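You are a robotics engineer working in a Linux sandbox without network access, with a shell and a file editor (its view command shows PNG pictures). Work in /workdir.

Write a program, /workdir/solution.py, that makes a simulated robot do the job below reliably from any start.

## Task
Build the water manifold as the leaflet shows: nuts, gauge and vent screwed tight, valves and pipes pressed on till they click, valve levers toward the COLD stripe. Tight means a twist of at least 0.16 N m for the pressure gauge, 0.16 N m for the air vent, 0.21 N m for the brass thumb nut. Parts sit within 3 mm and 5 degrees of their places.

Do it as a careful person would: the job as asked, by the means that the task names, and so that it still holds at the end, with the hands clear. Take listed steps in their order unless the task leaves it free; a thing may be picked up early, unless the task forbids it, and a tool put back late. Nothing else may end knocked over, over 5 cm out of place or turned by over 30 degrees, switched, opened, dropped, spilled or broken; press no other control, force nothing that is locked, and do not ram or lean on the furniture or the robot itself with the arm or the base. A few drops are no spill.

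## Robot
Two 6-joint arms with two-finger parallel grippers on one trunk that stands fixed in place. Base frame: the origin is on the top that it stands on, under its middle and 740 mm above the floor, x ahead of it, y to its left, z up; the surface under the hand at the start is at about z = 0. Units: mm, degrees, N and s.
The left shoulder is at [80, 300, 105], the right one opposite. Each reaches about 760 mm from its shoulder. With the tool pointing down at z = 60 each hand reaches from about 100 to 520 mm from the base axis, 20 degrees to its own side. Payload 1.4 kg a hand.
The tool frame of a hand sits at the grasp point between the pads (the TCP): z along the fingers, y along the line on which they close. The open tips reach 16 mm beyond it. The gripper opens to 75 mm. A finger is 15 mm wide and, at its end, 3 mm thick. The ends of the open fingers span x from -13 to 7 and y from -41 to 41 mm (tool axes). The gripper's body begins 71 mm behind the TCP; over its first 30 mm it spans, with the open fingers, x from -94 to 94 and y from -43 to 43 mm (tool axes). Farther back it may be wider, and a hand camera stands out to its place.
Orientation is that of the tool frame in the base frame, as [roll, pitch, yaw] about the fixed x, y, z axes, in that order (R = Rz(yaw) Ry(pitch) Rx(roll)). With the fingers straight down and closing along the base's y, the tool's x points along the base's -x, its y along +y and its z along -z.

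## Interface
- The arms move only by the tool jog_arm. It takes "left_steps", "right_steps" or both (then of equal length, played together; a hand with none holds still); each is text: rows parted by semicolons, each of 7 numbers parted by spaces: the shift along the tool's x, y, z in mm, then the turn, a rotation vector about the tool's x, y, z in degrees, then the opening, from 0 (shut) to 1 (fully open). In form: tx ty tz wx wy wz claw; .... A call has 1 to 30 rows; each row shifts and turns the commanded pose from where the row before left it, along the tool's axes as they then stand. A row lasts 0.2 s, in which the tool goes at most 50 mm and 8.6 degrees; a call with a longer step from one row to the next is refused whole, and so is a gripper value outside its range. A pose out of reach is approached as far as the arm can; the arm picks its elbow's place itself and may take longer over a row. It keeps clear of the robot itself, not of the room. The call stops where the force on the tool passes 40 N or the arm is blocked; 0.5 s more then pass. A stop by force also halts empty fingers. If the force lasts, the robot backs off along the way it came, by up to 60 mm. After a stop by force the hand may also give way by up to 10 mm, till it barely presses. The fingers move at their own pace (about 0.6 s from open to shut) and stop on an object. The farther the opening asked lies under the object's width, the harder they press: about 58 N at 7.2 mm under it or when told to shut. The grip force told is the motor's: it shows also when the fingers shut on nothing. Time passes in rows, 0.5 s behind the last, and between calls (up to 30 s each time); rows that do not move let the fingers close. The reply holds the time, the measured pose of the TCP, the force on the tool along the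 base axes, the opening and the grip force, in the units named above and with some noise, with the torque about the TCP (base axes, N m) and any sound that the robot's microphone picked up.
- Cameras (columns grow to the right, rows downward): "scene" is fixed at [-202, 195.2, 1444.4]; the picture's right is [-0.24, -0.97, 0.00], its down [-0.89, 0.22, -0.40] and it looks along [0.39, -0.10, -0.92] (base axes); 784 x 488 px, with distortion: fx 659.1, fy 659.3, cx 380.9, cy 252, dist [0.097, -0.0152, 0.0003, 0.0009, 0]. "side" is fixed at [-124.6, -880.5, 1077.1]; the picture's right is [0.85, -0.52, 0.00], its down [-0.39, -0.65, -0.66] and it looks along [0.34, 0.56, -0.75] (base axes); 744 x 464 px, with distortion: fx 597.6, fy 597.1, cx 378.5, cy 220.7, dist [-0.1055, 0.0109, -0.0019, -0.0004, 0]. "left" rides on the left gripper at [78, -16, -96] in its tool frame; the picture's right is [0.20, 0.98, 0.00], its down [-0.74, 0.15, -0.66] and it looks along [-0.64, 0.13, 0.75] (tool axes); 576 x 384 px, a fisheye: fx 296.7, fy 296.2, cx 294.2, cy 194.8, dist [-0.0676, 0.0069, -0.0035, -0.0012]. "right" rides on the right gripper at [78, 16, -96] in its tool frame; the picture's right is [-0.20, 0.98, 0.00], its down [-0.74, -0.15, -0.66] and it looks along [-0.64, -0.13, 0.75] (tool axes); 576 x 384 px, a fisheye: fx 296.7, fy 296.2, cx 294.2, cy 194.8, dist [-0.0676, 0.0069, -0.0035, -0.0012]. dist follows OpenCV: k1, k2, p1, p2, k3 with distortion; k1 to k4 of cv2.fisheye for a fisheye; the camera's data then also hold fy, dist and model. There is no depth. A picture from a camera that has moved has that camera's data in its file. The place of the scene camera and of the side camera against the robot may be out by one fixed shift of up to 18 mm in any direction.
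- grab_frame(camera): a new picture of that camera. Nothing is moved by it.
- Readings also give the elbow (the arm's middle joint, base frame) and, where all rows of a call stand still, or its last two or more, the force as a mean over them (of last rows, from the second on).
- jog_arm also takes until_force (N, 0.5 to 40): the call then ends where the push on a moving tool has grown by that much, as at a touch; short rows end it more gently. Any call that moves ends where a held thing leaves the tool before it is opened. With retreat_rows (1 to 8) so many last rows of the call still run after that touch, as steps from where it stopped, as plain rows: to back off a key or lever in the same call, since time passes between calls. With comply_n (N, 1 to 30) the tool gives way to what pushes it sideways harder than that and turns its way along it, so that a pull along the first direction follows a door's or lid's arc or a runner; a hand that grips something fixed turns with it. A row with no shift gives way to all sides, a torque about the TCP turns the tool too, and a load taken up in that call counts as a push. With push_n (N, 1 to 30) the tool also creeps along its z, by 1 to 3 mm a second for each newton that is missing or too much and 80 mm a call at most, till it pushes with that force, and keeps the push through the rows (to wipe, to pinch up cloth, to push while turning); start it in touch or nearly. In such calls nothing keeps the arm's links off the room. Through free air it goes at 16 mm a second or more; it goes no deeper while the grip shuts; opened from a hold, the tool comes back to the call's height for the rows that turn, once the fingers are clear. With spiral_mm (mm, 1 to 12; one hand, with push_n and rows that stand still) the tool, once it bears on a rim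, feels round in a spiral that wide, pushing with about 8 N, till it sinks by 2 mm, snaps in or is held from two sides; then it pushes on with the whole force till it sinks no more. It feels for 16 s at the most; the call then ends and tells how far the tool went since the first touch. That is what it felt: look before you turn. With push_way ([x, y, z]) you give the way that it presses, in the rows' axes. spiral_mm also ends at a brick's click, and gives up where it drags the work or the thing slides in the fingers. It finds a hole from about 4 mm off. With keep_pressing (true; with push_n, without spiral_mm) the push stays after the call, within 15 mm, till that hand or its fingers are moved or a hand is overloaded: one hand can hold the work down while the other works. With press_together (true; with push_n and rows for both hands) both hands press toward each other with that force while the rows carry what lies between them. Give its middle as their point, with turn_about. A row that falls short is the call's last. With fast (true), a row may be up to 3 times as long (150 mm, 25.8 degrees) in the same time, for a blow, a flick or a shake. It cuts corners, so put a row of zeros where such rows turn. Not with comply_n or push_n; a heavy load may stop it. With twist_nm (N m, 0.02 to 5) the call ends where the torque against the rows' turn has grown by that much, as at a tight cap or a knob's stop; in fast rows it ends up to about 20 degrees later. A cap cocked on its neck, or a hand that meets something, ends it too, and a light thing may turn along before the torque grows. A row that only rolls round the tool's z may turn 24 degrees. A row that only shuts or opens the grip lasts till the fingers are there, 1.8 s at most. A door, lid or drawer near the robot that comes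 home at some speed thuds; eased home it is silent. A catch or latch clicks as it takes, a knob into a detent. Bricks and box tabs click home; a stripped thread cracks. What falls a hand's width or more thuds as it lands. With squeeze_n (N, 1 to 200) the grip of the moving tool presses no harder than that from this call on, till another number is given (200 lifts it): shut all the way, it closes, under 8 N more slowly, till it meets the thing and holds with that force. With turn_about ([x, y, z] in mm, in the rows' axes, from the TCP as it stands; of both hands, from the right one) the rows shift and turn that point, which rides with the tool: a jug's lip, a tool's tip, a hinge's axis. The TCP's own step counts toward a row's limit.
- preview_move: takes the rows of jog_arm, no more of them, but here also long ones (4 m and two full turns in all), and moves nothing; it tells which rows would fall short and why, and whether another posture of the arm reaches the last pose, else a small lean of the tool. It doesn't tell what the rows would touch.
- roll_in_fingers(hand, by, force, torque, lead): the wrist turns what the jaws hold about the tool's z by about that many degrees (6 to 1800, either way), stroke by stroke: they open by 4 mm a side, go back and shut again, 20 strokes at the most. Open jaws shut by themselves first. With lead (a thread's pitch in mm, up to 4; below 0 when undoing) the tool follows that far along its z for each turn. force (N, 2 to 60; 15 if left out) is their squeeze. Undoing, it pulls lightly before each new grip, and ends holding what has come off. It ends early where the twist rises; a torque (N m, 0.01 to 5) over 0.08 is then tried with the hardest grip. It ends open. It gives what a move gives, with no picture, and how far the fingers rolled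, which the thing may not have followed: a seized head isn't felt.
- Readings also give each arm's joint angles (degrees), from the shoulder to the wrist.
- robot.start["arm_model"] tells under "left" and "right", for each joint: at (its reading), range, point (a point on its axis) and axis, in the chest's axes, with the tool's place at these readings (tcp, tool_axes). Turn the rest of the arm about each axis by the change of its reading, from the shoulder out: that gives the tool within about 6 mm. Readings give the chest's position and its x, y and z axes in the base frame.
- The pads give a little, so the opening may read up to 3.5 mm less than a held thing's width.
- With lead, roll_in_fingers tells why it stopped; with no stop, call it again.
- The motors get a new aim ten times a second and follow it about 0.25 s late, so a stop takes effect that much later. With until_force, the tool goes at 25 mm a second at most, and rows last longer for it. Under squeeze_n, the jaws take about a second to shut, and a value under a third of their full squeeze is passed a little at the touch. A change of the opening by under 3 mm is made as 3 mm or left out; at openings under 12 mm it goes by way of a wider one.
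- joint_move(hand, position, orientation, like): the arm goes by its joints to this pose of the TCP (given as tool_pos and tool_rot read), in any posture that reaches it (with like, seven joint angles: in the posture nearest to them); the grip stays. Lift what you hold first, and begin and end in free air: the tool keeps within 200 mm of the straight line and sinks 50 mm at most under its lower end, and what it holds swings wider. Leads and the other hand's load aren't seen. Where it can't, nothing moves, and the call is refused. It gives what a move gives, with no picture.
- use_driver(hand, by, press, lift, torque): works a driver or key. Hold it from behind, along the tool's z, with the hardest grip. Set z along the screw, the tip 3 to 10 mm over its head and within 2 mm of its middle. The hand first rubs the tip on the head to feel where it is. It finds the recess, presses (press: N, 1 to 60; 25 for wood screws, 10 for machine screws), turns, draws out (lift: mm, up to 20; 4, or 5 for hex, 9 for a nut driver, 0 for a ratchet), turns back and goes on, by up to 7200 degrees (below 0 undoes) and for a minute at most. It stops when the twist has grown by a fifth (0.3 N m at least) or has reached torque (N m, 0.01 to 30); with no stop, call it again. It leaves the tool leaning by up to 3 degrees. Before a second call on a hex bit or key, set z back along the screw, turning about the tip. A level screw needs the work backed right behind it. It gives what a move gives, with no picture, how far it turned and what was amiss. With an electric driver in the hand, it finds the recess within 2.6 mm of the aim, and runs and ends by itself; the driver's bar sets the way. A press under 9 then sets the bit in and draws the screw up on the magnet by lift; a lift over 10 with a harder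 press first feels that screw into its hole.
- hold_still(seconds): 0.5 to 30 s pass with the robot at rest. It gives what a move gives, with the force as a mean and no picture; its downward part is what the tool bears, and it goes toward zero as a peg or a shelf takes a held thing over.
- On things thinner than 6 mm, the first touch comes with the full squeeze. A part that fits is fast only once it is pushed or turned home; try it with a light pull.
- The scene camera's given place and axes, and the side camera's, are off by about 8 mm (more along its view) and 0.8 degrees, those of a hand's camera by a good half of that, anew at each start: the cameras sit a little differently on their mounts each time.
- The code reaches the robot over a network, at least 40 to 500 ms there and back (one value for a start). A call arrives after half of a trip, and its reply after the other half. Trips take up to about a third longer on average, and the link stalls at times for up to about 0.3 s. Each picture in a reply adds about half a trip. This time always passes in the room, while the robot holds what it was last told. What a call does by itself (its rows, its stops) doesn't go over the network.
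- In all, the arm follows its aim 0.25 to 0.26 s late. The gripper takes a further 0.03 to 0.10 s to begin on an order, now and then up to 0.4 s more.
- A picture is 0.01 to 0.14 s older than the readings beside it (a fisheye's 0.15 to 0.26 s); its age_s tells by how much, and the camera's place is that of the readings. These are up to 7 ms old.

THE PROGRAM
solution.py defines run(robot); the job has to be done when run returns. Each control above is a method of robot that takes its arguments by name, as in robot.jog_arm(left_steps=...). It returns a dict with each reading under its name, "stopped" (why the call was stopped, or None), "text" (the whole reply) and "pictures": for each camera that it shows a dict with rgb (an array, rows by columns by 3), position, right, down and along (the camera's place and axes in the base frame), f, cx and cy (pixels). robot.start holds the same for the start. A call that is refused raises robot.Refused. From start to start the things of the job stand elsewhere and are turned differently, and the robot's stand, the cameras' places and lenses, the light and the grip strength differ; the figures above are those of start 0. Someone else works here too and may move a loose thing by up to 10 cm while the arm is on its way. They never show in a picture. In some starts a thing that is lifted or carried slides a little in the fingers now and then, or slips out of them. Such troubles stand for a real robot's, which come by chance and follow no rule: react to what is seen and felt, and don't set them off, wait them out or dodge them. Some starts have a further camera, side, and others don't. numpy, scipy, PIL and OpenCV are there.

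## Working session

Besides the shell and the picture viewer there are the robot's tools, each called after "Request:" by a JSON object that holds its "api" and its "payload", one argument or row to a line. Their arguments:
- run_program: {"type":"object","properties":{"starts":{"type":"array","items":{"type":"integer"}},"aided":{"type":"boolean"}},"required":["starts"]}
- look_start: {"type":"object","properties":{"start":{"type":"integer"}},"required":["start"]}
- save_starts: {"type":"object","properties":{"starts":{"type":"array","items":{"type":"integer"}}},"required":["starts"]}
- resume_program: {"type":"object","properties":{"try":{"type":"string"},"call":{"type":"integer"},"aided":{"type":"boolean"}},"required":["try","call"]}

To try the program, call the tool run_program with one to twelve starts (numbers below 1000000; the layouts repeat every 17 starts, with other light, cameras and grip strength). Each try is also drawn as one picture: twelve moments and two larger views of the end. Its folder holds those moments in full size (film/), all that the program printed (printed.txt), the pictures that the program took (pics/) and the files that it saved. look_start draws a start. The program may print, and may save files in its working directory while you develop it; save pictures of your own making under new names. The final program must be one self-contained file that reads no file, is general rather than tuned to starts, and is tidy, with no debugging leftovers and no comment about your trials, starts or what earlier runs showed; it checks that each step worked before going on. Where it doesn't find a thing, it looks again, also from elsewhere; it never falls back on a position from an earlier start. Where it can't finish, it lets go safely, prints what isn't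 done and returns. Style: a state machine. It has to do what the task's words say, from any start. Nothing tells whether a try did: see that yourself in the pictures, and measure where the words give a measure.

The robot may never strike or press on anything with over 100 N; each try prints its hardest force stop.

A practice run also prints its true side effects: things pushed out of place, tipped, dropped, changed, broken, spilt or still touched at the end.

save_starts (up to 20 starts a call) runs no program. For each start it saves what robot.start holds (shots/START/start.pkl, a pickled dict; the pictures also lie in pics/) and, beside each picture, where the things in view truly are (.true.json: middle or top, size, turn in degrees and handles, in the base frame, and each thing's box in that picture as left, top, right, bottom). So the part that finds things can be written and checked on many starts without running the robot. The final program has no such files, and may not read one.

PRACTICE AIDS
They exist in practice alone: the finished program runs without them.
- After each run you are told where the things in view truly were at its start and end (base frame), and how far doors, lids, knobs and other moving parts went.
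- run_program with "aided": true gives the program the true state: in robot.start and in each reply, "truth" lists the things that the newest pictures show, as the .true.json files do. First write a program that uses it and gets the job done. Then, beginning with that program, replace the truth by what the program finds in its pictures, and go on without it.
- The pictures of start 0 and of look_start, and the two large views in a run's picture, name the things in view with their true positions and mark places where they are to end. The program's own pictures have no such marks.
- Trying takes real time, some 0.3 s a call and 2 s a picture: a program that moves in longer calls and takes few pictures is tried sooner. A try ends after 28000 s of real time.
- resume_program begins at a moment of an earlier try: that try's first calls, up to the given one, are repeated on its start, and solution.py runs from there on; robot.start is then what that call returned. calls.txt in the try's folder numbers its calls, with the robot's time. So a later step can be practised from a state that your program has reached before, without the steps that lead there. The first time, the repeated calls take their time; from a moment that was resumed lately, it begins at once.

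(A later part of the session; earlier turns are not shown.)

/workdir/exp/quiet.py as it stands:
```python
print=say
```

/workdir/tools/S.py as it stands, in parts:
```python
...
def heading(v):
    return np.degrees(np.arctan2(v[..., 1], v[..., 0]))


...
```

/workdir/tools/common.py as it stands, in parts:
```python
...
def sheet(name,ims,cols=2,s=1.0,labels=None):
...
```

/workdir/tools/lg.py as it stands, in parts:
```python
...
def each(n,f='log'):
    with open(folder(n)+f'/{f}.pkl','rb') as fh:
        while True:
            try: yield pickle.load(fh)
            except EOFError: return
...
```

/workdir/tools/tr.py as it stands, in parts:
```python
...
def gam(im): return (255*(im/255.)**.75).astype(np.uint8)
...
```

```bash
cd /workdir/tools; cat > t103.py <<'EOF'
from lg import *
run,t0,t1=sys.argv[1],float(sys.argv[2]),float(sys.argv[3])
for e in each(run,'trace'):
    if t0<=e['t']<=t1:
        aim=e['aim']; r=e['r']
        a=aim if np.shape(aim)!=(6,) else aim
        print(round(e['t'],1),e['hand'][0],e['by'][-2:],'tool',e['tool'][:3,3].round(1),'hd',round(heading(e['tool'][:3,1])),'q',e['q'].round(0),'aim-q',(np.asarray(aim)-e['q']).round(1) if np.shape(aim)==(6,) else '','w',r['grip_width'],'F',r['wrist_force'],(e['stopped'] or '')[:50],[x[:60] for x in e['text']][:2])
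EOF
python t103.py 022_start345 414 470 | cut -c1-260; cat ../src/06_hand.py
```

```text
419.8 l ['go', 'follow'] tool [433.7   0.3 131.2] hd 123 q [37. 43. 43. 81. 96. 70.] aim-q  w 75.0 F [2.5, -2.1, 1.1]  []
422.7 l ['screw_down', 'settle'] tool [435.1  -3.3 100.7] hd 125 q [39. 45. 45. 79. 98. 72.] aim-q  w 47.9 F [-4.8, 5.0, -1.4]  []
424.1 l ['screw_down', 'glide'] tool [440.4  -6.7  85.9] hd 125 q [39. 50. 39. 81. 98. 73.] aim-q  w 47.9 F [-7.1, 5.7, -2.6]  []
429.5 l ['stroke', 'sweep'] tool [435.6  -4.1  83.4] hd -17 q [ 42.  51.  39.  81.  78. -66.] aim-q  w 25.2 F [-15.1, 10.0, -3.3]  []
433.4 l ['screw_down', 'sweep'] tool [437.   -9.   82.4] hd 124 q [39. 51. 39. 82. 98. 72.] aim-q  w 48.3 F [7.9, -7.2, 2.5]  []
438.9 l ['stroke', 'sweep'] tool [439.5   0.4  79.4] hd -18 q [ 41.  51.  40.  81.  79. -67.] aim-q  w 26.7 F [4.6, -6.2, 2.6]  []
442.7 l ['screw_down', 'sweep'] tool [442.  -11.3  84.1] hd 124 q [39. 51. 38. 81. 98. 72.] aim-q  w 47.8 F [-1.6, 0.7, -0.7]  []
448.3 l ['stroke', 'sweep'] tool [456.5  -6.1  83.3] hd -20 q [ 41.  52.  37.  79.  80. -70.] aim-q  w 0.0 F [2.9, -1.0, -1.3]  []
449.5 l ['withdraw', 'relax'] tool [465.3 -12.8  88.1] hd -20 q [ 41.  53.  33.  79.  80. -70.] aim-q  w 0.0 F [-6.3, 5.9, -3.7]  []
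450.7 l ['withdraw', 'set_opening'] tool [476.2 -20.   92. ] hd -20 q [ 41.  54.  32.  78.  81. -70.] aim-q  w 47.4 F [-0.8, 2.0, -2.1]  []
452.5 l ['withdraw', 'glide'] tool [462.9  -9.3 101.5] hd -19 q [ 41.  48.  40.  76.  81. -69.] aim-q  w 47.8 F [4.3, -3.4, 2.4]  []
458.5 l ['go', 'follow'] tool [434.7  -1.  129.4] hd 123 q [37. 44. 42. 81. 96. 70.] aim-q  w 74.6 F [1.4, -0.4, 0.5]  []
461.3 l ['screw_down', 'settle'] tool [441.7  -9.7 101.4] hd 126 q [39. 49. 39. 81. 99. 73.] aim-q  w 47.8 F [-2.1, 3.3, -0.9]  []
463.9 l ['screw_down', 'settle'] tool [438.9  -9.  100.9] hd 125 q [39. 48. 41. 80. 98. 73.] aim-q  w 47.8 F [-0.6, 1.2, 1.3]  []
465.1 l ['withdraw', 'relax'] tool [443.7 -13.  105.5] hd 125 q [39. 49. 38. 81. 98. 73.] aim-q  w 47.8 F [-4.8, 4.6, -3.2]  []
466.1 l ['withdraw', 'set_opening'] tool [443.8 -13.  105.6] hd 125 q [39. 49. 38. 81. 98. 73.] aim-q  w 47.8 F [-4.3, 4.3, -3.2]  []
467.7 l ['withdraw', 'glide'] tool [440.2 -10.  116.1] hd 125 q [39. 45. 43. 79. 98. 73.] aim-q  w 47.8 F [5.3, -4.4, 2.6]  []
469.7 l ['go', 'follow'] tool [438.1  -2.1 131.9] hd 129 q [ 41.  42.  44.  80. 107.  79.] aim-q  w 74.6 F [3.9, -3.8, 2.2]  []


# ------------------------------------------------------------------------------------- hands

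FULL_OPENING = 75
FRICTION_LEAD = np.array([0.25, 0.49, 0.52, 0.38, 0.36, 0.39])
DOWNWARD = np.array([1.0, 1.0, 1.0, -1.0, 1.0, 1.0])
STIFFNESS = np.radians([80.0, 80.0, 80.0, 10.0, 10.0, 10.0])
MOST_DROOP = np.array([0.8, 1.4, 1.8, 1.8, 1.2, 1.0])
RUN_UP = np.array([6.0, 4.0, 2.7, 1.3, 0.5, 0.0])


class Setback(Exception):
    """A step did not come off; the state machine looks again and starts that part anew."""


class Astray(Setback):
    """The plate is not where it was."""


class Hand:
    """One arm with its gripper and camera."""

    def __init__(self, robot, name):
        self.robot, self.name, self.side = robot, name, SIDE[name]
        self.arm, self.opening, self.slack = Arm(self.side), FULL_OPENING, 0.0
        self.reply, self.rested, self.clicks, self.calibrated = robot.start, True, 0, False
        self.aim, self.adrift = self.read_pose(), False
        self.q = inverse(self.side, self.aim)
        self.carry(0.0, np.zeros(3))
        picture = robot.start["pictures"][name]
        self.mount, self.tone = inv(self.aim) @ given_pose(picture), wood_tone([picture["rgb"]])
        self.lens = View(picture, self.mount, self.tone)
        self.blind = self.lens.mask([(gripper_solids(FULL_OPENING), np.eye(4))], 6).astype(np.uint8)

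    def reading(self, what):
        return self.reply[f"{self.name}_{what}"]

    def read_pose(self):
        T = shift(*self.reading("tool_pos"))
        T[:3, :3] = Rotation.from_euler("xyz", self.reading("tool_rot"), degrees=True).as_matrix()
        return T

    @property
    def tool(self):
        return self.arm.tool(self.q, self.slack)

    @property
    def width(self):
        return float(self.reading("grip_width"))

    def carry(self, weight, centre):
        """Allows from now on for a weight that hangs at a point of the tool."""
        self.weight, self.centre, self.droop, self.strain = weight, centre, np.zeros(6), np.zeros(6)

    def strain_for(self, q, force, point):
        """How far the soft joints' aims must lie beyond them to exert a force at a point of the tool."""
        return jacobian(self.side, q + self.arm.zeros, point)[:, :3] @ force / STIFFNESS

    def allowance(self, q):
        return self.droop + self.strain_for(q, UP * self.weight, self.centre)

    def note(self, reply):
        self.reply = reply
        q = inverse(self.side, self.read_pose())
        moved, self.q = q - self.q, q
        self.slack = float(np.clip(self.slack - moved[0] / Arm.PLAY[0], -1, 1))
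        heard = reply["text"].partition("heard:")[2].partition("\n")[0]
        self.clicks += "snap" in heard or "click" in heard

    def rows(self, poses):
        """The text that takes the commanded pose through these read poses."""
        steps = [np.r_[untwist(inv(A) @ B), self.opening / FULL_OPENING]
                 for A, B in itertools.pairwise([self.aim, *poses])]
        return "; ".join(" ".join(f"{value:.4f}" for value in step) for step in steps)

    def play(self, poses, rest=False, **options):
        """Runs through read poses, and tells why that stopped early, if it did."""
        poses, self.rested = np.array([*poses, *[poses[-1]] * 2 * rest]), False
        for some in (poses[first:first + 30] for first in range(0, len(poses), 30)):
            steps = {f"{self.name}_steps": self.rows(some)}
            try:
                if self.huddled(some) and "fall short" in self.robot.preview_move(**steps)["text"]:
                    self.arm.wariness += 4
                    raise Setback(f"the {self.name} arm would meet the robot")
                reply = self.robot.jog_arm(**steps, **options)
            except self.robot.Refused as refusal:
                raise Setback(f"a move of the {self.name} arm was refused") from refusal
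            self.aim = some[-1]
            self.note(reply)
            if reply["stopped"]:
                self.aim, self.strain, self.adrift = self.read_pose(), np.zeros(6), True
                return reply["stopped"]
            if "out of reach" in reply["text"]:
                self.anchor()
                return "it is out of reach"
        self.rested = rest
        return None

    def huddled(self, poses):
        """Whether the tool moves close to the robot's own body."""
        places = poses[:, :3, 3]
        near = min(norm(places - shoulder(self.side)).min(), norm(places[:, :2] - MAST).min() + 50) < 230
        return near and max(gap(self.aim, poses[-1])) > 3

    def anchor(self):
        """Makes sure of the commanded pose again, which the robot has changed on its own."""
        self.aim, self.strain, self.adrift = self.read_pose(), np.zeros(6), True
        with contextlib.suppress(self.robot.Refused):
            self.note(self.robot.joint_move(hand=self.name, position=self.reading("tool_pos"),
                                            orientation=self.reading("tool_rot"), like=self.reading("joint angles")))
            self.adrift = False

    def set_opening(self, opening):
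        self.opening = opening
        self.play([self.aim])

    def paced(self, q, speeds):
        """Read poses along a close-set joint path, one a row, at speeds in mm a row."""
        T = forward(self.side, q)
        step = inv(T[:-1]) @ T[1:]
        turns = np.degrees(Rotation.from_matrix(step[:, :3, :3]).magnitude())
        along = np.r_[0, np.cumsum(np.maximum(norm(step[:, :3, 3]), 4.6 * turns) + 1e-6)]
        limits = np.broadcast_to(speeds, len(q)).astype(float)
        limits[[0, -1]] = 10.0
        speeds = np.sqrt((limits ** 2 + 36 * np.abs(along[:, None] - along)).min(1))
        rows = np.r_[0, np.cumsum(np.diff(along) / speeds[1:])]
        marks = np.linspace(0, rows[-1], int(rows[-1]) + 2)[1:]
        return list(forward(self.side, np.stack([np.interp(marks, rows, joint) for joint in q.T], 1)))

    def follow(self, waypoints, roomy, speed=80.0):
        """Moves along a joint path, at that speed where the given test finds room and slowly elsewhere."""
        goal = waypoints[-1]
        way = np.sign(goal - next((q for q in waypoints[::-1] if travel_cost(q, goal) > 1), goal))
        q = close_set([inverse(self.side, self.aim), *waypoints[1:-1],
                       goal + way * FRICTION_LEAD + self.allowance(goal)])
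        self.strain = np.zeros(6)
        stopped = self.play(self.paced(q, np.where(roomy(q), speed, 24.0)), rest=True, fast=True)
        distance, angle = gap(forward(self.side, self.q), forward(self.side, goal))
        if not stopped and (self.adrift or distance > 20 or angle > 6):
            self.anchor()
        if stopped or distance > 20 or angle > 6:
            raise Setback(f"the {self.name} arm did not get there: {stopped or 'it fell short'}")

    def joints_for(self, goal, slack):
        wanted = self.arm.exact(goal, slack)
        if self.arm.room(wanted) < 0:
            raise Setback(f"the {self.name} arm does not reach")
        return wanted

    def steer(self, aims, **options):
        """Runs through joint aims, one a row, with rows put in between where they lie too far apart."""
        aims = np.clip(aims, LIMITS[:, 0] + 0.3, LIMITS[:, 1] - 0.3)
        rows, before = [], inverse(self.side, self.aim)
        for q in aims:
            distance, angle = gap(forward(self.side, before), forward(self.side, q))
            count = int(max(distance / 42, angle / 8.2) / (2.5 if options.get("fast") else 1)) + 1
            rows += list(np.linspace(before, q, count + 1)[1:])
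            before = q
        return self.play(list(forward(self.side, np.array(rows))), **options)

    def glide(self, goal, mm=8.0, **options):
        """Takes the tool straight to a world pose, so many mm a row, and tells why it stopped early."""
        wanted = self.joints_for(goal, self.slack)
        change, held = wanted - self.q, inverse(self.side, self.aim) - self.strain
        lead, still = np.sign(change) * FRICTION_LEAD + self.allowance(wanted), self.q + self.allowance(wanted)
        moving, self.strain = np.abs(change) > 0.25, np.zeros(6)
        held = np.clip(held, still - FRICTION_LEAD, still + FRICTION_LEAD)
        start, end = (forward(self.side, np.where(moving, q + lead, held)) for q in (self.q, wanted))
        move = untwist(inv(start) @ end)
        count = int(max(norm(move[:3]) / mm, norm(move[3:]) / 4)) + 1
        poses = np.array([start @ twist(move * k / count) for k in range(1, count + 1)])
        return self.steer(inverse(self.side, poses), **options)

    def exert(self, forces, point, **options):
        """Bears on what the tool touches with these forces, one a row, without turning."""
        base = inverse(self.side, self.aim) - self.strain
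        strains = np.array([self.strain_for(self.q, force, point) for force in forces])
        self.strain = strains[-1]
        return self.steer(base + strains, **options)

    def relax(self):
        """Lets the joints' aims come to where the joints are, so that nothing springs on opening."""
        self.strain = np.zeros(6)
        self.steer(np.linspace(inverse(self.side, self.aim), self.q, 3)[1:])

    def sweep(self, tools, push=0.0, **options):
        """Lets the fingers come to their opening, then runs through world poses, pushing down."""
        q = np.array([self.joints_for(T, 0.0) for T in tools])
        aims = q + np.sign(np.gradient(q, axis=0)) * FRICTION_LEAD + self.droop
        aims += [self.strain_for(posture, -UP * push, np.zeros(3)) for posture in q]
        self.strain = np.zeros(6)
        return self.steer([inverse(self.side, self.aim), *aims[1:], q[-1] + self.droop], **options)

    def settle(self, goal, within):
        """Comes to a pose with a slow run-up of all joints, which friction upsets least."""
        wanted = self.joints_for(goal, -1.0)
        for _ in range(2):
            path = wanted + self.allowance(wanted) + DOWNWARD * FRICTION_LEAD * (1 - RUN_UP[:, None])
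            path = np.clip(path, LIMITS[:, 0] + 0.3, LIMITS[:, 1] - 0.3)
            lead_in = self.paced(close_set([inverse(self.side, self.aim), path[0]]), 30.0)
            if self.play(lead_in + list(forward(self.side, path))):
                raise Setback(f"the {self.name} hand met something")
            miss = self.tool[:3, 3] - goal[:3, 3]
            if norm(miss * [1, 1, 0.4]) < within:
                return
            learnt = np.array([0.3, 0.6, 0.6, 0.6, 0.4, 0.4]) * (wanted - self.q)
            self.droop = np.clip(self.droop + learnt, -MOST_DROOP, MOST_DROOP)
        if norm(miss[:2]) > 5:
            self.droop = np.zeros(6)
            self.anchor()
            raise Setback(f"the {self.name} hand does not come to rest where it should")

    def picture(self):
        if not self.rested:
            self.play([self.aim])
        return self.robot.grab_frame(camera=self.name)["pictures"][self.name]

    def view_of(self, picture, q, slack):
        tool = self.arm.tool(q, slack)
        view = View(picture, tool @ self.mount, self.tone)
        view.cover = [(gripper_solids(round(self.width)), tool), *arm_bodies(self.side, q)[:2]]
        return view

    def coverage(self, q, points):
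        """For each of many postures, how well the camera makes out parts at these points."""
        cameras = self.arm.frames(q)[-1] @ self.mount
        uv = self.lens.pixel(apply(inv(cameras), points))
        shows = self.lens.inside(uv, 20) & (sample(self.blind, uv) == 0)
        return shows * sight_value(cameras[:, None, :3, 3], points)

    def find_mount(self, pictures):
        """Places the camera on the hand by the open fingers, which stand still in its pictures."""
        self.tone = wood_tone([p["rgb"] for p in pictures])
        steady = np.mean([p["rgb"] for p in pictures], 0).astype(np.uint8)
        view = View({**pictures[0], "rgb": steady}, self.mount, self.tone)
        light = np.log(steady[..., 1] + 4.0)
        dark = sigmoid((np.percentile(light[200:300, 120:460], 30) + 0.3 - light) / 0.08)
        view.set_colours(np.eye(7)[WOOD] * (1 - dark[..., None]) + np.eye(7)[BLACK] * dark[..., None])
        fingers = fit(view, gripper_solids(FULL_OPENING), np.eye(4), belief(np.eye(4), 4, 0.5),
                      reaches=(20, 12, 8, 5, 3, 2, 2))
        if fingers.score > 0.6:
            self.mount = inv(fingers.pose) @ self.mount
        return fingers.score > 0.6


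class Calibration:
    """A Kalman filter over the errors of both arms and the plate's place, fed with plate views."""

    def __init__(self, hands, plate):
        self.hands = hands
        self.state = np.r_[Arm.USUAL, Arm.USUAL, plate[:2, 3], heading(plate[:3, 0])]
        self.covariance = np.diag(np.r_[Arm.SPREAD, Arm.SPREAD, 50, 50, 10] ** 2)

    @staticmethod
    def plate_of(state):
        return shift(*state[24:26]) @ turn("z", state[26])

    @property
    def plate(self):
        return self.plate_of(self.state)

    def loosen(self, mm, degrees, plate=None):
        """Allows for the plate having been moved."""
        self.covariance[24:, 24:] += np.diag([mm, mm, degrees]) ** 2
        if plate is not None:
            self.state[24:] = np.r_[plate[:2, 3], heading(plate[:3, 0])]

    def update(self, hand, q, slack, view, found):
        first = 12 * self.hands.index(hand)
        used = np.r_[first:first + 12, 24:27]
        measured = inv(view.pose) @ found.pose

        def miss(state):
            camera = Arm(hand.side, state[first:first + 12]).tool(q, slack) @ hand.mount
            return untwist(inv(self.plate_of(state)) @ camera @ measured)

        lever = np.eye(6)
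        lever[:3, 3:] = np.radians(np.cross(inv(measured)[:3, 3], np.eye(3)).T)
        noise = (np.linalg.inv(found.information + np.eye(6) * 1e-4)
                 + lever @ np.diag([0.45] * 3 + [0.13] * 3) ** 2 @ lever.T)
        state, steps = self.state, np.eye(27)
        for _ in range(3):
            error, J = miss(state), np.zeros((6, 27))
            J[:, used] = np.stack([(miss(state + 0.01 * steps[k]) - error) * 100 for k in used], 1)
            spread = J @ self.covariance @ J.T + noise
            surprise = error + J @ (self.state - state)
            if surprise @ np.linalg.solve(spread, surprise) > 40:
                self.loosen(3, 1)
                spread = J @ self.covariance @ J.T + noise
            gain = self.covariance @ J.T @ np.linalg.inv(spread)
            state = self.state - gain @ surprise
        if surprise @ np.linalg.solve(spread, surprise) > 100:
            return False
        self.state, self.covariance = state, self.covariance - gain @ spread @ gain.T
        for k, each in enumerate(self.hands):
            each.arm = Arm(each.side, state[12 * k:12 * k + 12])
        return True


def sight_value(eye, points):
    """How well parts at these points of the table can be made out from a camera's place."""
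    distance = norm(points - eye)
    return np.clip((eye[..., 2] / distance - 0.45) / 0.3, 0, 1) * np.clip((620 - distance) / 220, 0, 1)


def viewpoints(arm, target, distance):
    """Postures whose camera sees a point between the fingertips, and how steeply each looks down."""
    yaw, tilt, way = grid(range(-180, 180, 15), (0, 12, 24, 36, 50, 65), range(-90, 91, 30)).T
    outward = heading(np.asarray(target) - shoulder(arm.side))
    T = turn("z", outward + way) @ turn("y", 180 - tilt) @ turn("z", yaw)
    sight = T[:, :3, :3] @ unit([-0.43, 0.1 * arm.side, 0.9])
    T[:, :3, 3] = target - sight * distance - T[:, :3, :3] @ [78, -16 * arm.side, -96]
    return arm.solve(T), angle_between(sight, -UP)
```

```bash
cd /workdir/tools; python t103.py 022_start345 548 612 | sed 's/aim-q//' | cut -c1-200; python - <<'EOF'
from lg import *
ims=[];lab=[]
for e in each('022_start345'):
    if e['n'] in (54,55,56,57,59,60): ims.append(gam(e['pic']['rgb'])); lab.append(f"{e['n']} t{e['t']:.0f}")
for f in ('05_551s','06_762s'):
    im=cv2.imread(f'/workdir/runs/022_start345/film/{f}.png')[...,::-1]; ims.append(cv2.resize(im,(576,384))); lab.append(f)
sheet('a',ims,3,.8,lab)
EOF
```

```text
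550.9 l ['stroke', 'sweep'] tool [441.9  -3.4  79.7] hd -29 q [ 38.  49.  44.  79.  69. -81.]   w 25.0 F [0.7, -0.4, 0.8]  []
554.9 l ['screw_down', 'sweep'] tool [437.8 -11.4  79. ] hd 130 q [ 43.  49.  43.  80. 109.  82.]   w 47.9 F [-4.4, 4.5, -2.2]  []
561.2 l ['stroke', 'sweep'] tool [441.5  -3.5  78.8] hd -29 q [ 38.  48.  45.  79.  69. -81.]   w 26.9 F [2.3, -0.7, 4.2]  []
565.2 l ['screw_down', 'sweep'] tool [437.9 -11.7  77.9] hd 130 q [ 43.  49.  44.  79. 109.  82.]   w 47.9 F [-3.9, 4.5, -1.0]  []
571.4 l ['stroke', 'sweep'] tool [441.3  -4.   77.6] hd -29 q [ 38.  48.  45.  79.  69. -81.]   w 25.0 F [-3.3, 2.4, 0.3]  []
575.4 l ['screw_down', 'sweep'] tool [436.7 -13.4  78.6] hd 130 q [ 43.  49.  43.  80. 109.  81.]   w 48.5 F [2.3, -2.4, 1.4]  []
581.2 l ['stroke', 'sweep'] tool [442.7  -5.1  77.3] hd -29 q [ 38.  48.  45.  78.  69. -81.]   w 0.0 F [-3.1, 1.7, -0.7]  []
582.4 l ['withdraw', 'relax'] tool [445.4  -7.2  81.3] hd -29 q [ 38.  49.  44.  78.  69. -81.]   w 0.0 F [-4.7, 2.4, -2.3]  []
583.8 l ['withdraw', 'set_opening'] tool [445.9  -7.3  80.4] hd -29 q [ 38.  49.  43.  78.  69. -81.]   w 47.8 F [2.0, -1.1, 1.5]  []
585.5 l ['withdraw', 'glide'] tool [445.   -6.5  90.8] hd -29 q [ 38.  45.  48.  75.  69. -81.]   w 47.8 F [4.5, -3.7, 2.8]  []
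592.4 l ['go', 'follow'] tool [480.9 412.3  93.7] hd 143 q [-22.  37.  63.  70.  82.  31.]   w 74.6 F [6.0, 2.4, 2.1]  []
596.8 l ['go', 'follow'] tool [391.9 594.5  70.4] hd -137 q [-50.  34.  73.  65.  88.  83.]   w 74.6 F [3.2, 2.2, 0.4]  []
599.5 l ['take', 'settle'] tool [389.2 587.5  37.4] hd -136 q [-48.  36.  76.  63.  90.  85.]   w 47.8 F [-2.1, -2.3, 0.8]  []
602.1 l ['take', 'settle'] tool [391.4 589.1  39.2] hd -136 q [-48.  37.  75.  64.  90.  85.]   w 47.8 F [-0.8, 0.4, 0.5]  []
603.5 l ['take', 'glide'] tool [391.4 589.2  21.2] hd -136 q [-48.  38.  77.  60.  90.  84.]   w 47.8 F [0.3, -0.2, 1.0]  []
604.8 l ['take', 'set_opening'] tool [391.3 589.   21. ] hd -136 q [-48.  38.  77.  60.  90.  84.]   w 26.2 F [-2.8, -3.4, 1.6]  []
606.4 l ['take', 'glide'] tool [388.7 586.5  33.6] hd -136 q [-48.  37.  76.  63.  90.  84.]   w 26.2 F [-0.6, 0.2, -3.4]  []
611.1 l ['go', 'follow'] tool [335.6 223.5 118.9] hd -165 q [  7.  -9. 114.  66.  87. 110.]   w 24.8 F [1.5, 0.4, -0.2]  []
```

```bash
cd /workdir; wc -l src/*; cat src/12_machine.py
```

```text
   125 src/01_geometry.py
   125 src/02_arm.py
   346 src/03_vision.py
   241 src/04_parts.py
   182 src/05_terrain.py
   314 src/06_hand.py
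   221 src/07_recognition.py
   371 src/08_bench.py
   320 src/09_planning.py
   239 src/10_skills.py
   256 src/11_joints.py
   379 src/12_machine.py
  3119 total


# ------------------------------------------------------------------------- the state machine

MOST_SETBACKS, MOST_ROBOT_SECONDS, MOST_REAL_SECONDS = 16, 4300.0, 25000.0
KNOWN_FLOOR, MOST_SKEW, MOST_MISSES, MOST_DRAGS = 48.0, 2.4, 3, 4
EASY_RANGE, GRIP_RANGE = 560.0, 635.0


class State(enum.Enum):
    RISE = "take the hands up"
    CHART = "chart the table with the fixed camera"
    SURVEY = "find the plate"
    CALIBRATE = "look at the plate from all round, to learn where the arms and cameras truly are"
    CHOOSE = "choose the next step of the leaflet and a part for it"
    SEARCH = "look where missing parts may lie"
    INSPECT = "look closely at the chosen part"
    DRAG = "draw the chosen part nearer, if it lies too far for a grip"
    PICK = "take the chosen part"
    CARRY = "take the held part toward its seat, or to a stop on the table for another grip"
    ENTER = "bring the held part onto its seat"
    CHECK = "see that the part is on its seat"
    FASTEN = "screw or press a placed part home"
    ALIGN = "turn a valve's lever to where it belongs"
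    RELOCATE = "find the plate again"
    RECOVER = "take stock after a setback"
    FINISH = "put down what is held, take the hands away and tell what is not done"
    END = "nothing more to do"


class Job:
    """Each state is run by the method of its name, which returns the next state."""

    def __init__(self, robot):
        self.robot, self.crew, self.began = robot, Fitter(robot), time.monotonic()
        self.bench = self.crew.bench
        self.troubles = (Setback, robot.Refused, ValueError, IndexError, cv2.error)
        self.step = self.part = self.route = self.stroke = self.groping = self.attempt = self.calibration = None
        self.overviews, self.shots, self.inspected = [], [], set()
        self.shown_plate, self.charted = None, False
        self.setbacks = self.searches = self.plans = self.picks = self.misses = self.drags = 0

    def run(self):
        state = State.RISE
        while state is not State.END:
            try:
                state = getattr(self, state.name.lower())()
            except self.troubles as trouble:
                print(f"Setback in state {state.name}: {trouble}")
                self.setbacks += 1
                state = State.RELOCATE if isinstance(trouble, Astray) else State.RECOVER
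            if state is not State.END and self.exhausted():
                state = State.FINISH

    def exhausted(self):
        return (self.setbacks > MOST_SETBACKS or time.monotonic() - self.began > MOST_REAL_SECONDS
                or self.crew.busy.reply["time_s"] > MOST_ROBOT_SECONDS)

    def nearest_hands(self, place):
        return sorted(self.crew.hands,
                      key=lambda hand: norm(place - shoulder(hand.side)) - 60 * (hand is self.crew.busy))

    def rise(self):
        crew = self.crew
        self.overviews = [crew.overview(self.robot.start["pictures"]["scene"])]
        for hand in crew.hands:
            hand.follow([hand.q, raised(hand.q, 35), PARKED], lambda postures: True)
        return State.CHART

    def chart(self):
        crew, self.charted = self.crew, True
        self.overviews.append(crew.overview(self.robot.grab_frame(camera="scene")["pictures"]["scene"]))
        for view in self.overviews:
            self.bench.chart.note(view, [], 5.0)
        self.bench.plate = self.shown_plate = spot_plate(self.overviews)
        return State.CHOOSE

    def survey(self):
        hand = self.crew.go_exploring()
        if hand is None:
            return self.search_anew()
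        view = self.crew.look(hand)
        self.bench.chart.note(view, [])
        self.bench.plate = spot_plate([view])
        return State.CHOOSE

    def calibrate(self):
        crew, bench, centre = self.crew, self.bench, self.bench.plate[:3, 3]
        hand, *later = [hand for hand in self.nearest_hands(centre) if not hand.calibrated]
        shots, good = [], 0
        for bearing in np.arange(-90, 151, 60) + 25 * self.setbacks:
            if crew.go_and_face([hand], centre, (260, 340, 450), 25, bearing):
                shots.append((hand, hand.picture(), hand.q, hand.slack))
        hand.find_mount([shot[1] for shot in shots])
        if later:
            bench.plate = spot_plate(crew.view_of(*shot) for shot in shots[::2])
            if bench.plate is None:
                raise Setback("the plate is not where it seemed to be")
            self.calibration = Calibration(crew.hands, bench.plate)
        for shot in shots:
            view = crew.view_of(*shot)
            found = fit_plate(view, PLATE.solids, self.calibration.plate)
            good += found.score > 0.66 and self.calibration.update(hand, *shot[2:], view, found)
        if good < 2 and self.setbacks < 2:
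            raise Setback(f"the {hand.name} camera does not make out the plate")
        bench.plate, hand.calibrated = self.calibration.plate, True
        self.shots += shots
        if not later:
            self.chart_anew()
        return State.CHOOSE

    def chart_anew(self):
        """Goes through all pictures so far again, now that it is known from where they were taken."""
        bench = self.bench
        bench.chart = Chart()
        for view in self.overviews:
            if self.shown_plate is not None and gap(self.shown_plate, bench.plate)[0] < 60:
                view.pose = shift(*(bench.plate - self.shown_plate)[:3, 3]) @ view.pose
            bench.chart.note(view, bench.built(), 5.0)
        for shot in self.shots:
            bench.absorb(self.crew.view_of(*shot), 520)
        self.overviews, self.shots, self.setbacks = [], [], 0

    def choose(self):
        bench, todo = self.bench, [step for step in self.bench.steps if not step.done]
        if not self.charted:
            return State.CHART
        if bench.plate is None:
            return State.SURVEY
        if not all(hand.calibrated for hand in self.crew.hands):
            return State.CALIBRATE
        if not todo:
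            return State.FINISH
        step = min(todo, key=lambda step: (step.panel, not step.placed, step.failures // 3,
                                           step.kind is VENT, -norm((bench.plate @ step.seat)[:2, 3])))
        self.step, self.picks = step, self.picks * (step is self.step)
        if step.placed:
            return State.CHECK if step.fast else State.FASTEN
        self.part = min(bench.parts(step.kind), default=None, key=lambda part: (
            part.failures // 2, not bench.on_plate(part), shoulder_range(part.centre) - 200 * part.quality))
        if self.crew.floor > KNOWN_FLOOR and any(bench.lacking(other.kind, SURE) > 0 for other in todo):
            return State.SEARCH
        self.crew.floor = KNOWN_FLOOR
        return State.SEARCH if bench.lacking(step.kind) > 0 else self.fetch()

    def fetch(self):
        part = self.part
        return State.PICK if part.quality >= SURE and part.kind.radius < 100 and not part.failures else State.INSPECT

    def search(self):
        bench, hand = self.bench, self.crew.go_exploring()
        if hand is not None:
            bench.absorb(self.crew.look(hand), 560)
            return State.CHOOSE
        self.crew.floor = KNOWN_FLOOR
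        if self.part is not None and (self.part.quality > 0 or not self.part.failures):
            return self.fetch()
        self.part = next((part for part in bench.loose if part not in self.inspected and part.failures < 2
                          and (part.quality < SURE or bench.lacking(part.kind) < 0)), None)
        return self.search_anew() if self.part is None else State.INSPECT

    def search_anew(self):
        self.searches += 1
        self.bench.chart.interest = 1.0 * in_workspace(CHART)
        if self.step is not None:
            self.bench.dropped.add(self.step.kind)
        return State.CHOOSE if self.searches < 7 else State.FINISH

    def inspect(self):
        crew, bench, part = self.crew, self.bench, self.part
        size = 60 * (part.kind.radius > 100 or part.hole is not None)
        hand = crew.go_and_face(self.nearest_hands(part.centre), part.centre, size + np.array([200, 250, 320, 400]),
                                15 + 12 * (part.failures % 2), 110 * part.failures if part.failures else None)
        if hand is not None and part in bench.absorb(crew.look(hand), 470):
            self.inspected.add(part)
            return State.PICK if part.kind is self.step.kind else State.CHOOSE
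        if part not in bench.loose:
            return State.CHOOSE
        if part.failures % 3 == 2 and not part.hole:
            bench.lose(part)
        raise Setback(f"the {part.kind.name} is not made out")

    def drag(self):
        self.drags += 1
        self.inspected.discard(self.part)
        self.crew.drag(*self.stroke)
        return State.INSPECT

    def plan_drag(self, part):
        """The hand, the part and the tool poses for drawing a far part nearer, or None."""
        if part.kind not in SMALL_KINDS or shoulder_range(part.centre) < EASY_RANGE or self.drags >= MOST_DRAGS:
            return None
        hand = min(self.crew.hands, key=lambda hand: norm(part.centre - shoulder(hand.side)))
        tools = drag_stroke(self.bench, hand.arm, part)
        return None if tools is None else (hand, part, tools)

    def pick(self):
        crew, bench, part, kind = self.crew, self.bench, self.part, self.part.kind
        bench.find_top(part)
        bench.leeway = 0.0
        self.route = Route(bench, crew.hands, part, self.step, bold=part.failures > 2)
        self.stroke = self.plan_drag(part)
        too_far = self.stroke and shoulder_range(part.centre) > GRIP_RANGE - 30 * part.failures
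        plan = None if too_far else self.route.pick(crew.busy)
        if plan is None and part not in self.inspected:
            return State.INSPECT
        if plan is None and self.stroke:
            return State.DRAG
        if plan is None and kind.radius < 100 and (part.failures > 3 or bench.on_plate(part)):
            plan = self.route.pinch()
        if plan is None:
            raise Setback(f"there is no way to grip the {kind.name}")
        hand, aligned = plan.hand, part.pose @ plan.symmetry
        planned = part.askew(plan.skew) @ plan.symmetry @ plan.hold
        self.attempt = hand, planned
        crew.go_above(hand, hovering(hand.arm, planned, top_of(kind, part.pose)),
                      widest_opening(self.route.terrains[hand], planned, plan.width))
        seen = part in bench.absorb(crew.look(hand), 240)
        if part not in bench.loose:
            return State.CHOOSE
        if not seen and part not in self.inspected:
            return State.INSPECT
        part.turn_toward(aligned, kind.symmetries)
        tool, terrain = part.askew(plan.skew) @ plan.hold, self.route.terrain(hand)
        cramped = pose_costs(terrain, lifted(tool, np.arange(3.0)), plan.width - np.array([0, 2, 3]), 0.0,
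                             draw_of(part) - 3).min() >= NEVER
        if cramped or max(gap(tool, planned)) > (16 if self.plans % 5 < 2 else 30):
            self.inspected.add(part)
            self.plans += 1
            if self.plans % 5 == 0:
                raise Setback(f"no planned grip fits the {kind.name}")
            return State.PICK
        self.picks, self.plans = self.picks + 1, 0
        if self.picks % 8 == 0:
            raise Setback(f"the {kind.name} gets no nearer to its seat")
        self.inspected.discard(part)
        crew.take(part, plan, terrain)
        self.groping, self.attempt, self.misses = None, None, MOST_MISSES * plan.makeshift
        return State.CARRY

    def carry(self):
        crew, hold, step = self.crew, self.crew.hold, self.step
        crew.look(hold.hand)
        unclear = hold.score < 0.3 and self.picks < 3
        stop, symmetry = self.route.put(hold.hand, hold.grasp, hold.width, self.misses < MOST_MISSES and not unclear)
        if symmetry is None:
            crew.let_go()
            raise Setback(f"there is no place to put the {step.kind.name}")
        hold.grasp = hold.grasp @ inv(symmetry)
        if stop is None:
            return State.ENTER
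        self.attempt = hold.hand, hold.tool_for(stop[0])
        crew.set_down(*stop)
        self.attempt = None
        return State.PICK if hold.part.quality >= SURE and not unclear else State.INSPECT

    def enter(self):
        crew, hold, step, joint = self.crew, self.crew.hold, self.step, self.step.joint
        self.misses += 1
        if joint.way == "screw":
            crew.face_thread(step)
        before, tool = hold.grasp, hold.tool_for(self.bench.plate @ step.seat)
        self.attempt = hold.hand, tool
        crew.go_above(hold.hand, leaned(hold.hand.arm, shift(z=joint.entry + 6) @ tool))
        view = crew.look(hold.hand)
        seat, (slid, swung) = crew.sight_seat(view, step), gap(before, hold.grasp)
        if slid > 4 or swung > 6:
            self.groping = self.attempt = None
            return State.CARRY
        if self.groping is None or slid > 1.5:
            self.groping = Groping(joint.play, seat[:3, 3] - view.eye)
        for _ in range(4):
            felt = crew.peck(joint, seat, self.groping)
            if felt is not None:
                if {"lay": crew.lay, "press": crew.press, "screw": crew.screw_on}[joint.way](step, felt):
                    step.placed, self.attempt = True, None
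                    crew.release([step])
                    return State.CHECK
                crew.back_off(joint, hold.tool_for(felt))
        self.attempt = None
        raise Setback(f"the {step.kind.name} does not go onto its seat")

    def check(self):
        bench, step = self.bench, self.step
        sighting, off = self.crew.see_placed(step)
        if sighting.refuted and sighting.fit.score < 0.45:
            step.placed, step.fast, step.turned, step.fastenings, self.part = False, False, 0.0, 0, None
            bench.drop(step.kind, sighting.centre)
            raise Setback(f"the {step.kind.name} is not on its seat")
        if not step.fast:
            return State.FASTEN
        step.skew = off[5] * (step.kind in VALVES.values())
        if abs(step.skew) > MOST_SKEW + 1.5 * (step.fastenings > 2) and step.fastenings < 7:
            return State.ALIGN
        return self.tick_off()

    def fasten(self):
        step = self.step
        step.fastenings += 1
        if step.fastenings > 3:
            return self.tick_off()
        (self.crew.screw_down if step.joint.way == "screw" else self.crew.thumb)(step)
        return State.CHECK

    def align(self):
        self.step.fastenings += 1
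        self.crew.align(self.step)
        return State.CHECK

    def tick_off(self):
        bench, step = self.bench, self.step
        step.done, self.crew.plate_confirmed, self.part = True, False, None
        self.setbacks = self.searches = self.picks = self.drags = 0
        for hand in self.crew.hands:
            hand.arm.wariness = 0.0
        if all(other.placed for other in bench.steps if other.kind is step.kind):
            for surplus in bench.parts(step.kind):
                bench.lose(surplus)
        return State.CHOOSE

    def relocate(self):
        crew, bench, centre = self.crew, self.bench, self.bench.plate[:3, 3]
        hands = [crew.hold.hand] if crew.hold else self.nearest_hands(centre)
        hand = crew.go_and_face(hands, centre, (360, 430, 500), 25, 70 * (self.setbacks - 1))
        if hand is None:
            raise Setback("no camera gets a view of the plate")
        view = crew.look(hand)
        found = max((fit_plate(view, bench.assembly(), T) for T in (bench.plate, spot_plate([view])) if T is not None),
                    key=lambda each: each.score)
        if found.score < 0.42:
            raise Astray("the plate is not made out")
        bench.plate, crew.plate_confirmed = levelled(found.pose), True
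        return State.RECOVER

    def recover(self):
        crew, bench, hold = self.crew, self.bench, self.crew.hold
        for failed in (self.step, self.part):
            if failed is not None:
                failed.failures += 1
        bench.mishaps += [self.attempt] * (self.attempt is not None)
        self.attempt = None
        if hold is not None:
            hold.hand.play([hold.hand.aim], rest=True)
            if not hold.empty:
                self.route = Route(bench, crew.hands, hold.part, self.step)
                return State.CARRY
            bench.drop(hold.part.kind, hold.pose[:3, 3])
            crew.hold, self.picks = None, 0
            hold.hand.carry(0.0, np.zeros(3))
        if crew.busy.opening == 0:
            crew.busy.relax()
            crew.busy.set_opening(opening_for(crew.busy.width, 15))
        return State.CHOOSE

    def finish(self):
        crew = self.crew
        for action in (self.put_away, crew.let_go, *(functools.partial(crew.park, hand) for hand in crew.hands)):
            try:
                action()
            except self.troubles as trouble:
                print(f"Setback while clearing up: {trouble}")
        undone = [step for step in self.bench.steps if step.flaw]
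        for step in undone:
            print(f"Not done: the {step.kind.name} of panel {step.panel} is not {step.flaw}.")
        if not undone:
            print("The manifold is built.")
        return State.END

    def put_away(self):
        hold = self.crew.hold
        if hold is not None and not hold.empty:
            stop, symmetry = self.route.put(hold.hand, hold.grasp, hold.width, seat_allowed=False)
            if stop is not None:
                hold.grasp = hold.grasp @ inv(symmetry)
                self.crew.set_down(*stop)


def run(robot):
    Job(robot).run()
```

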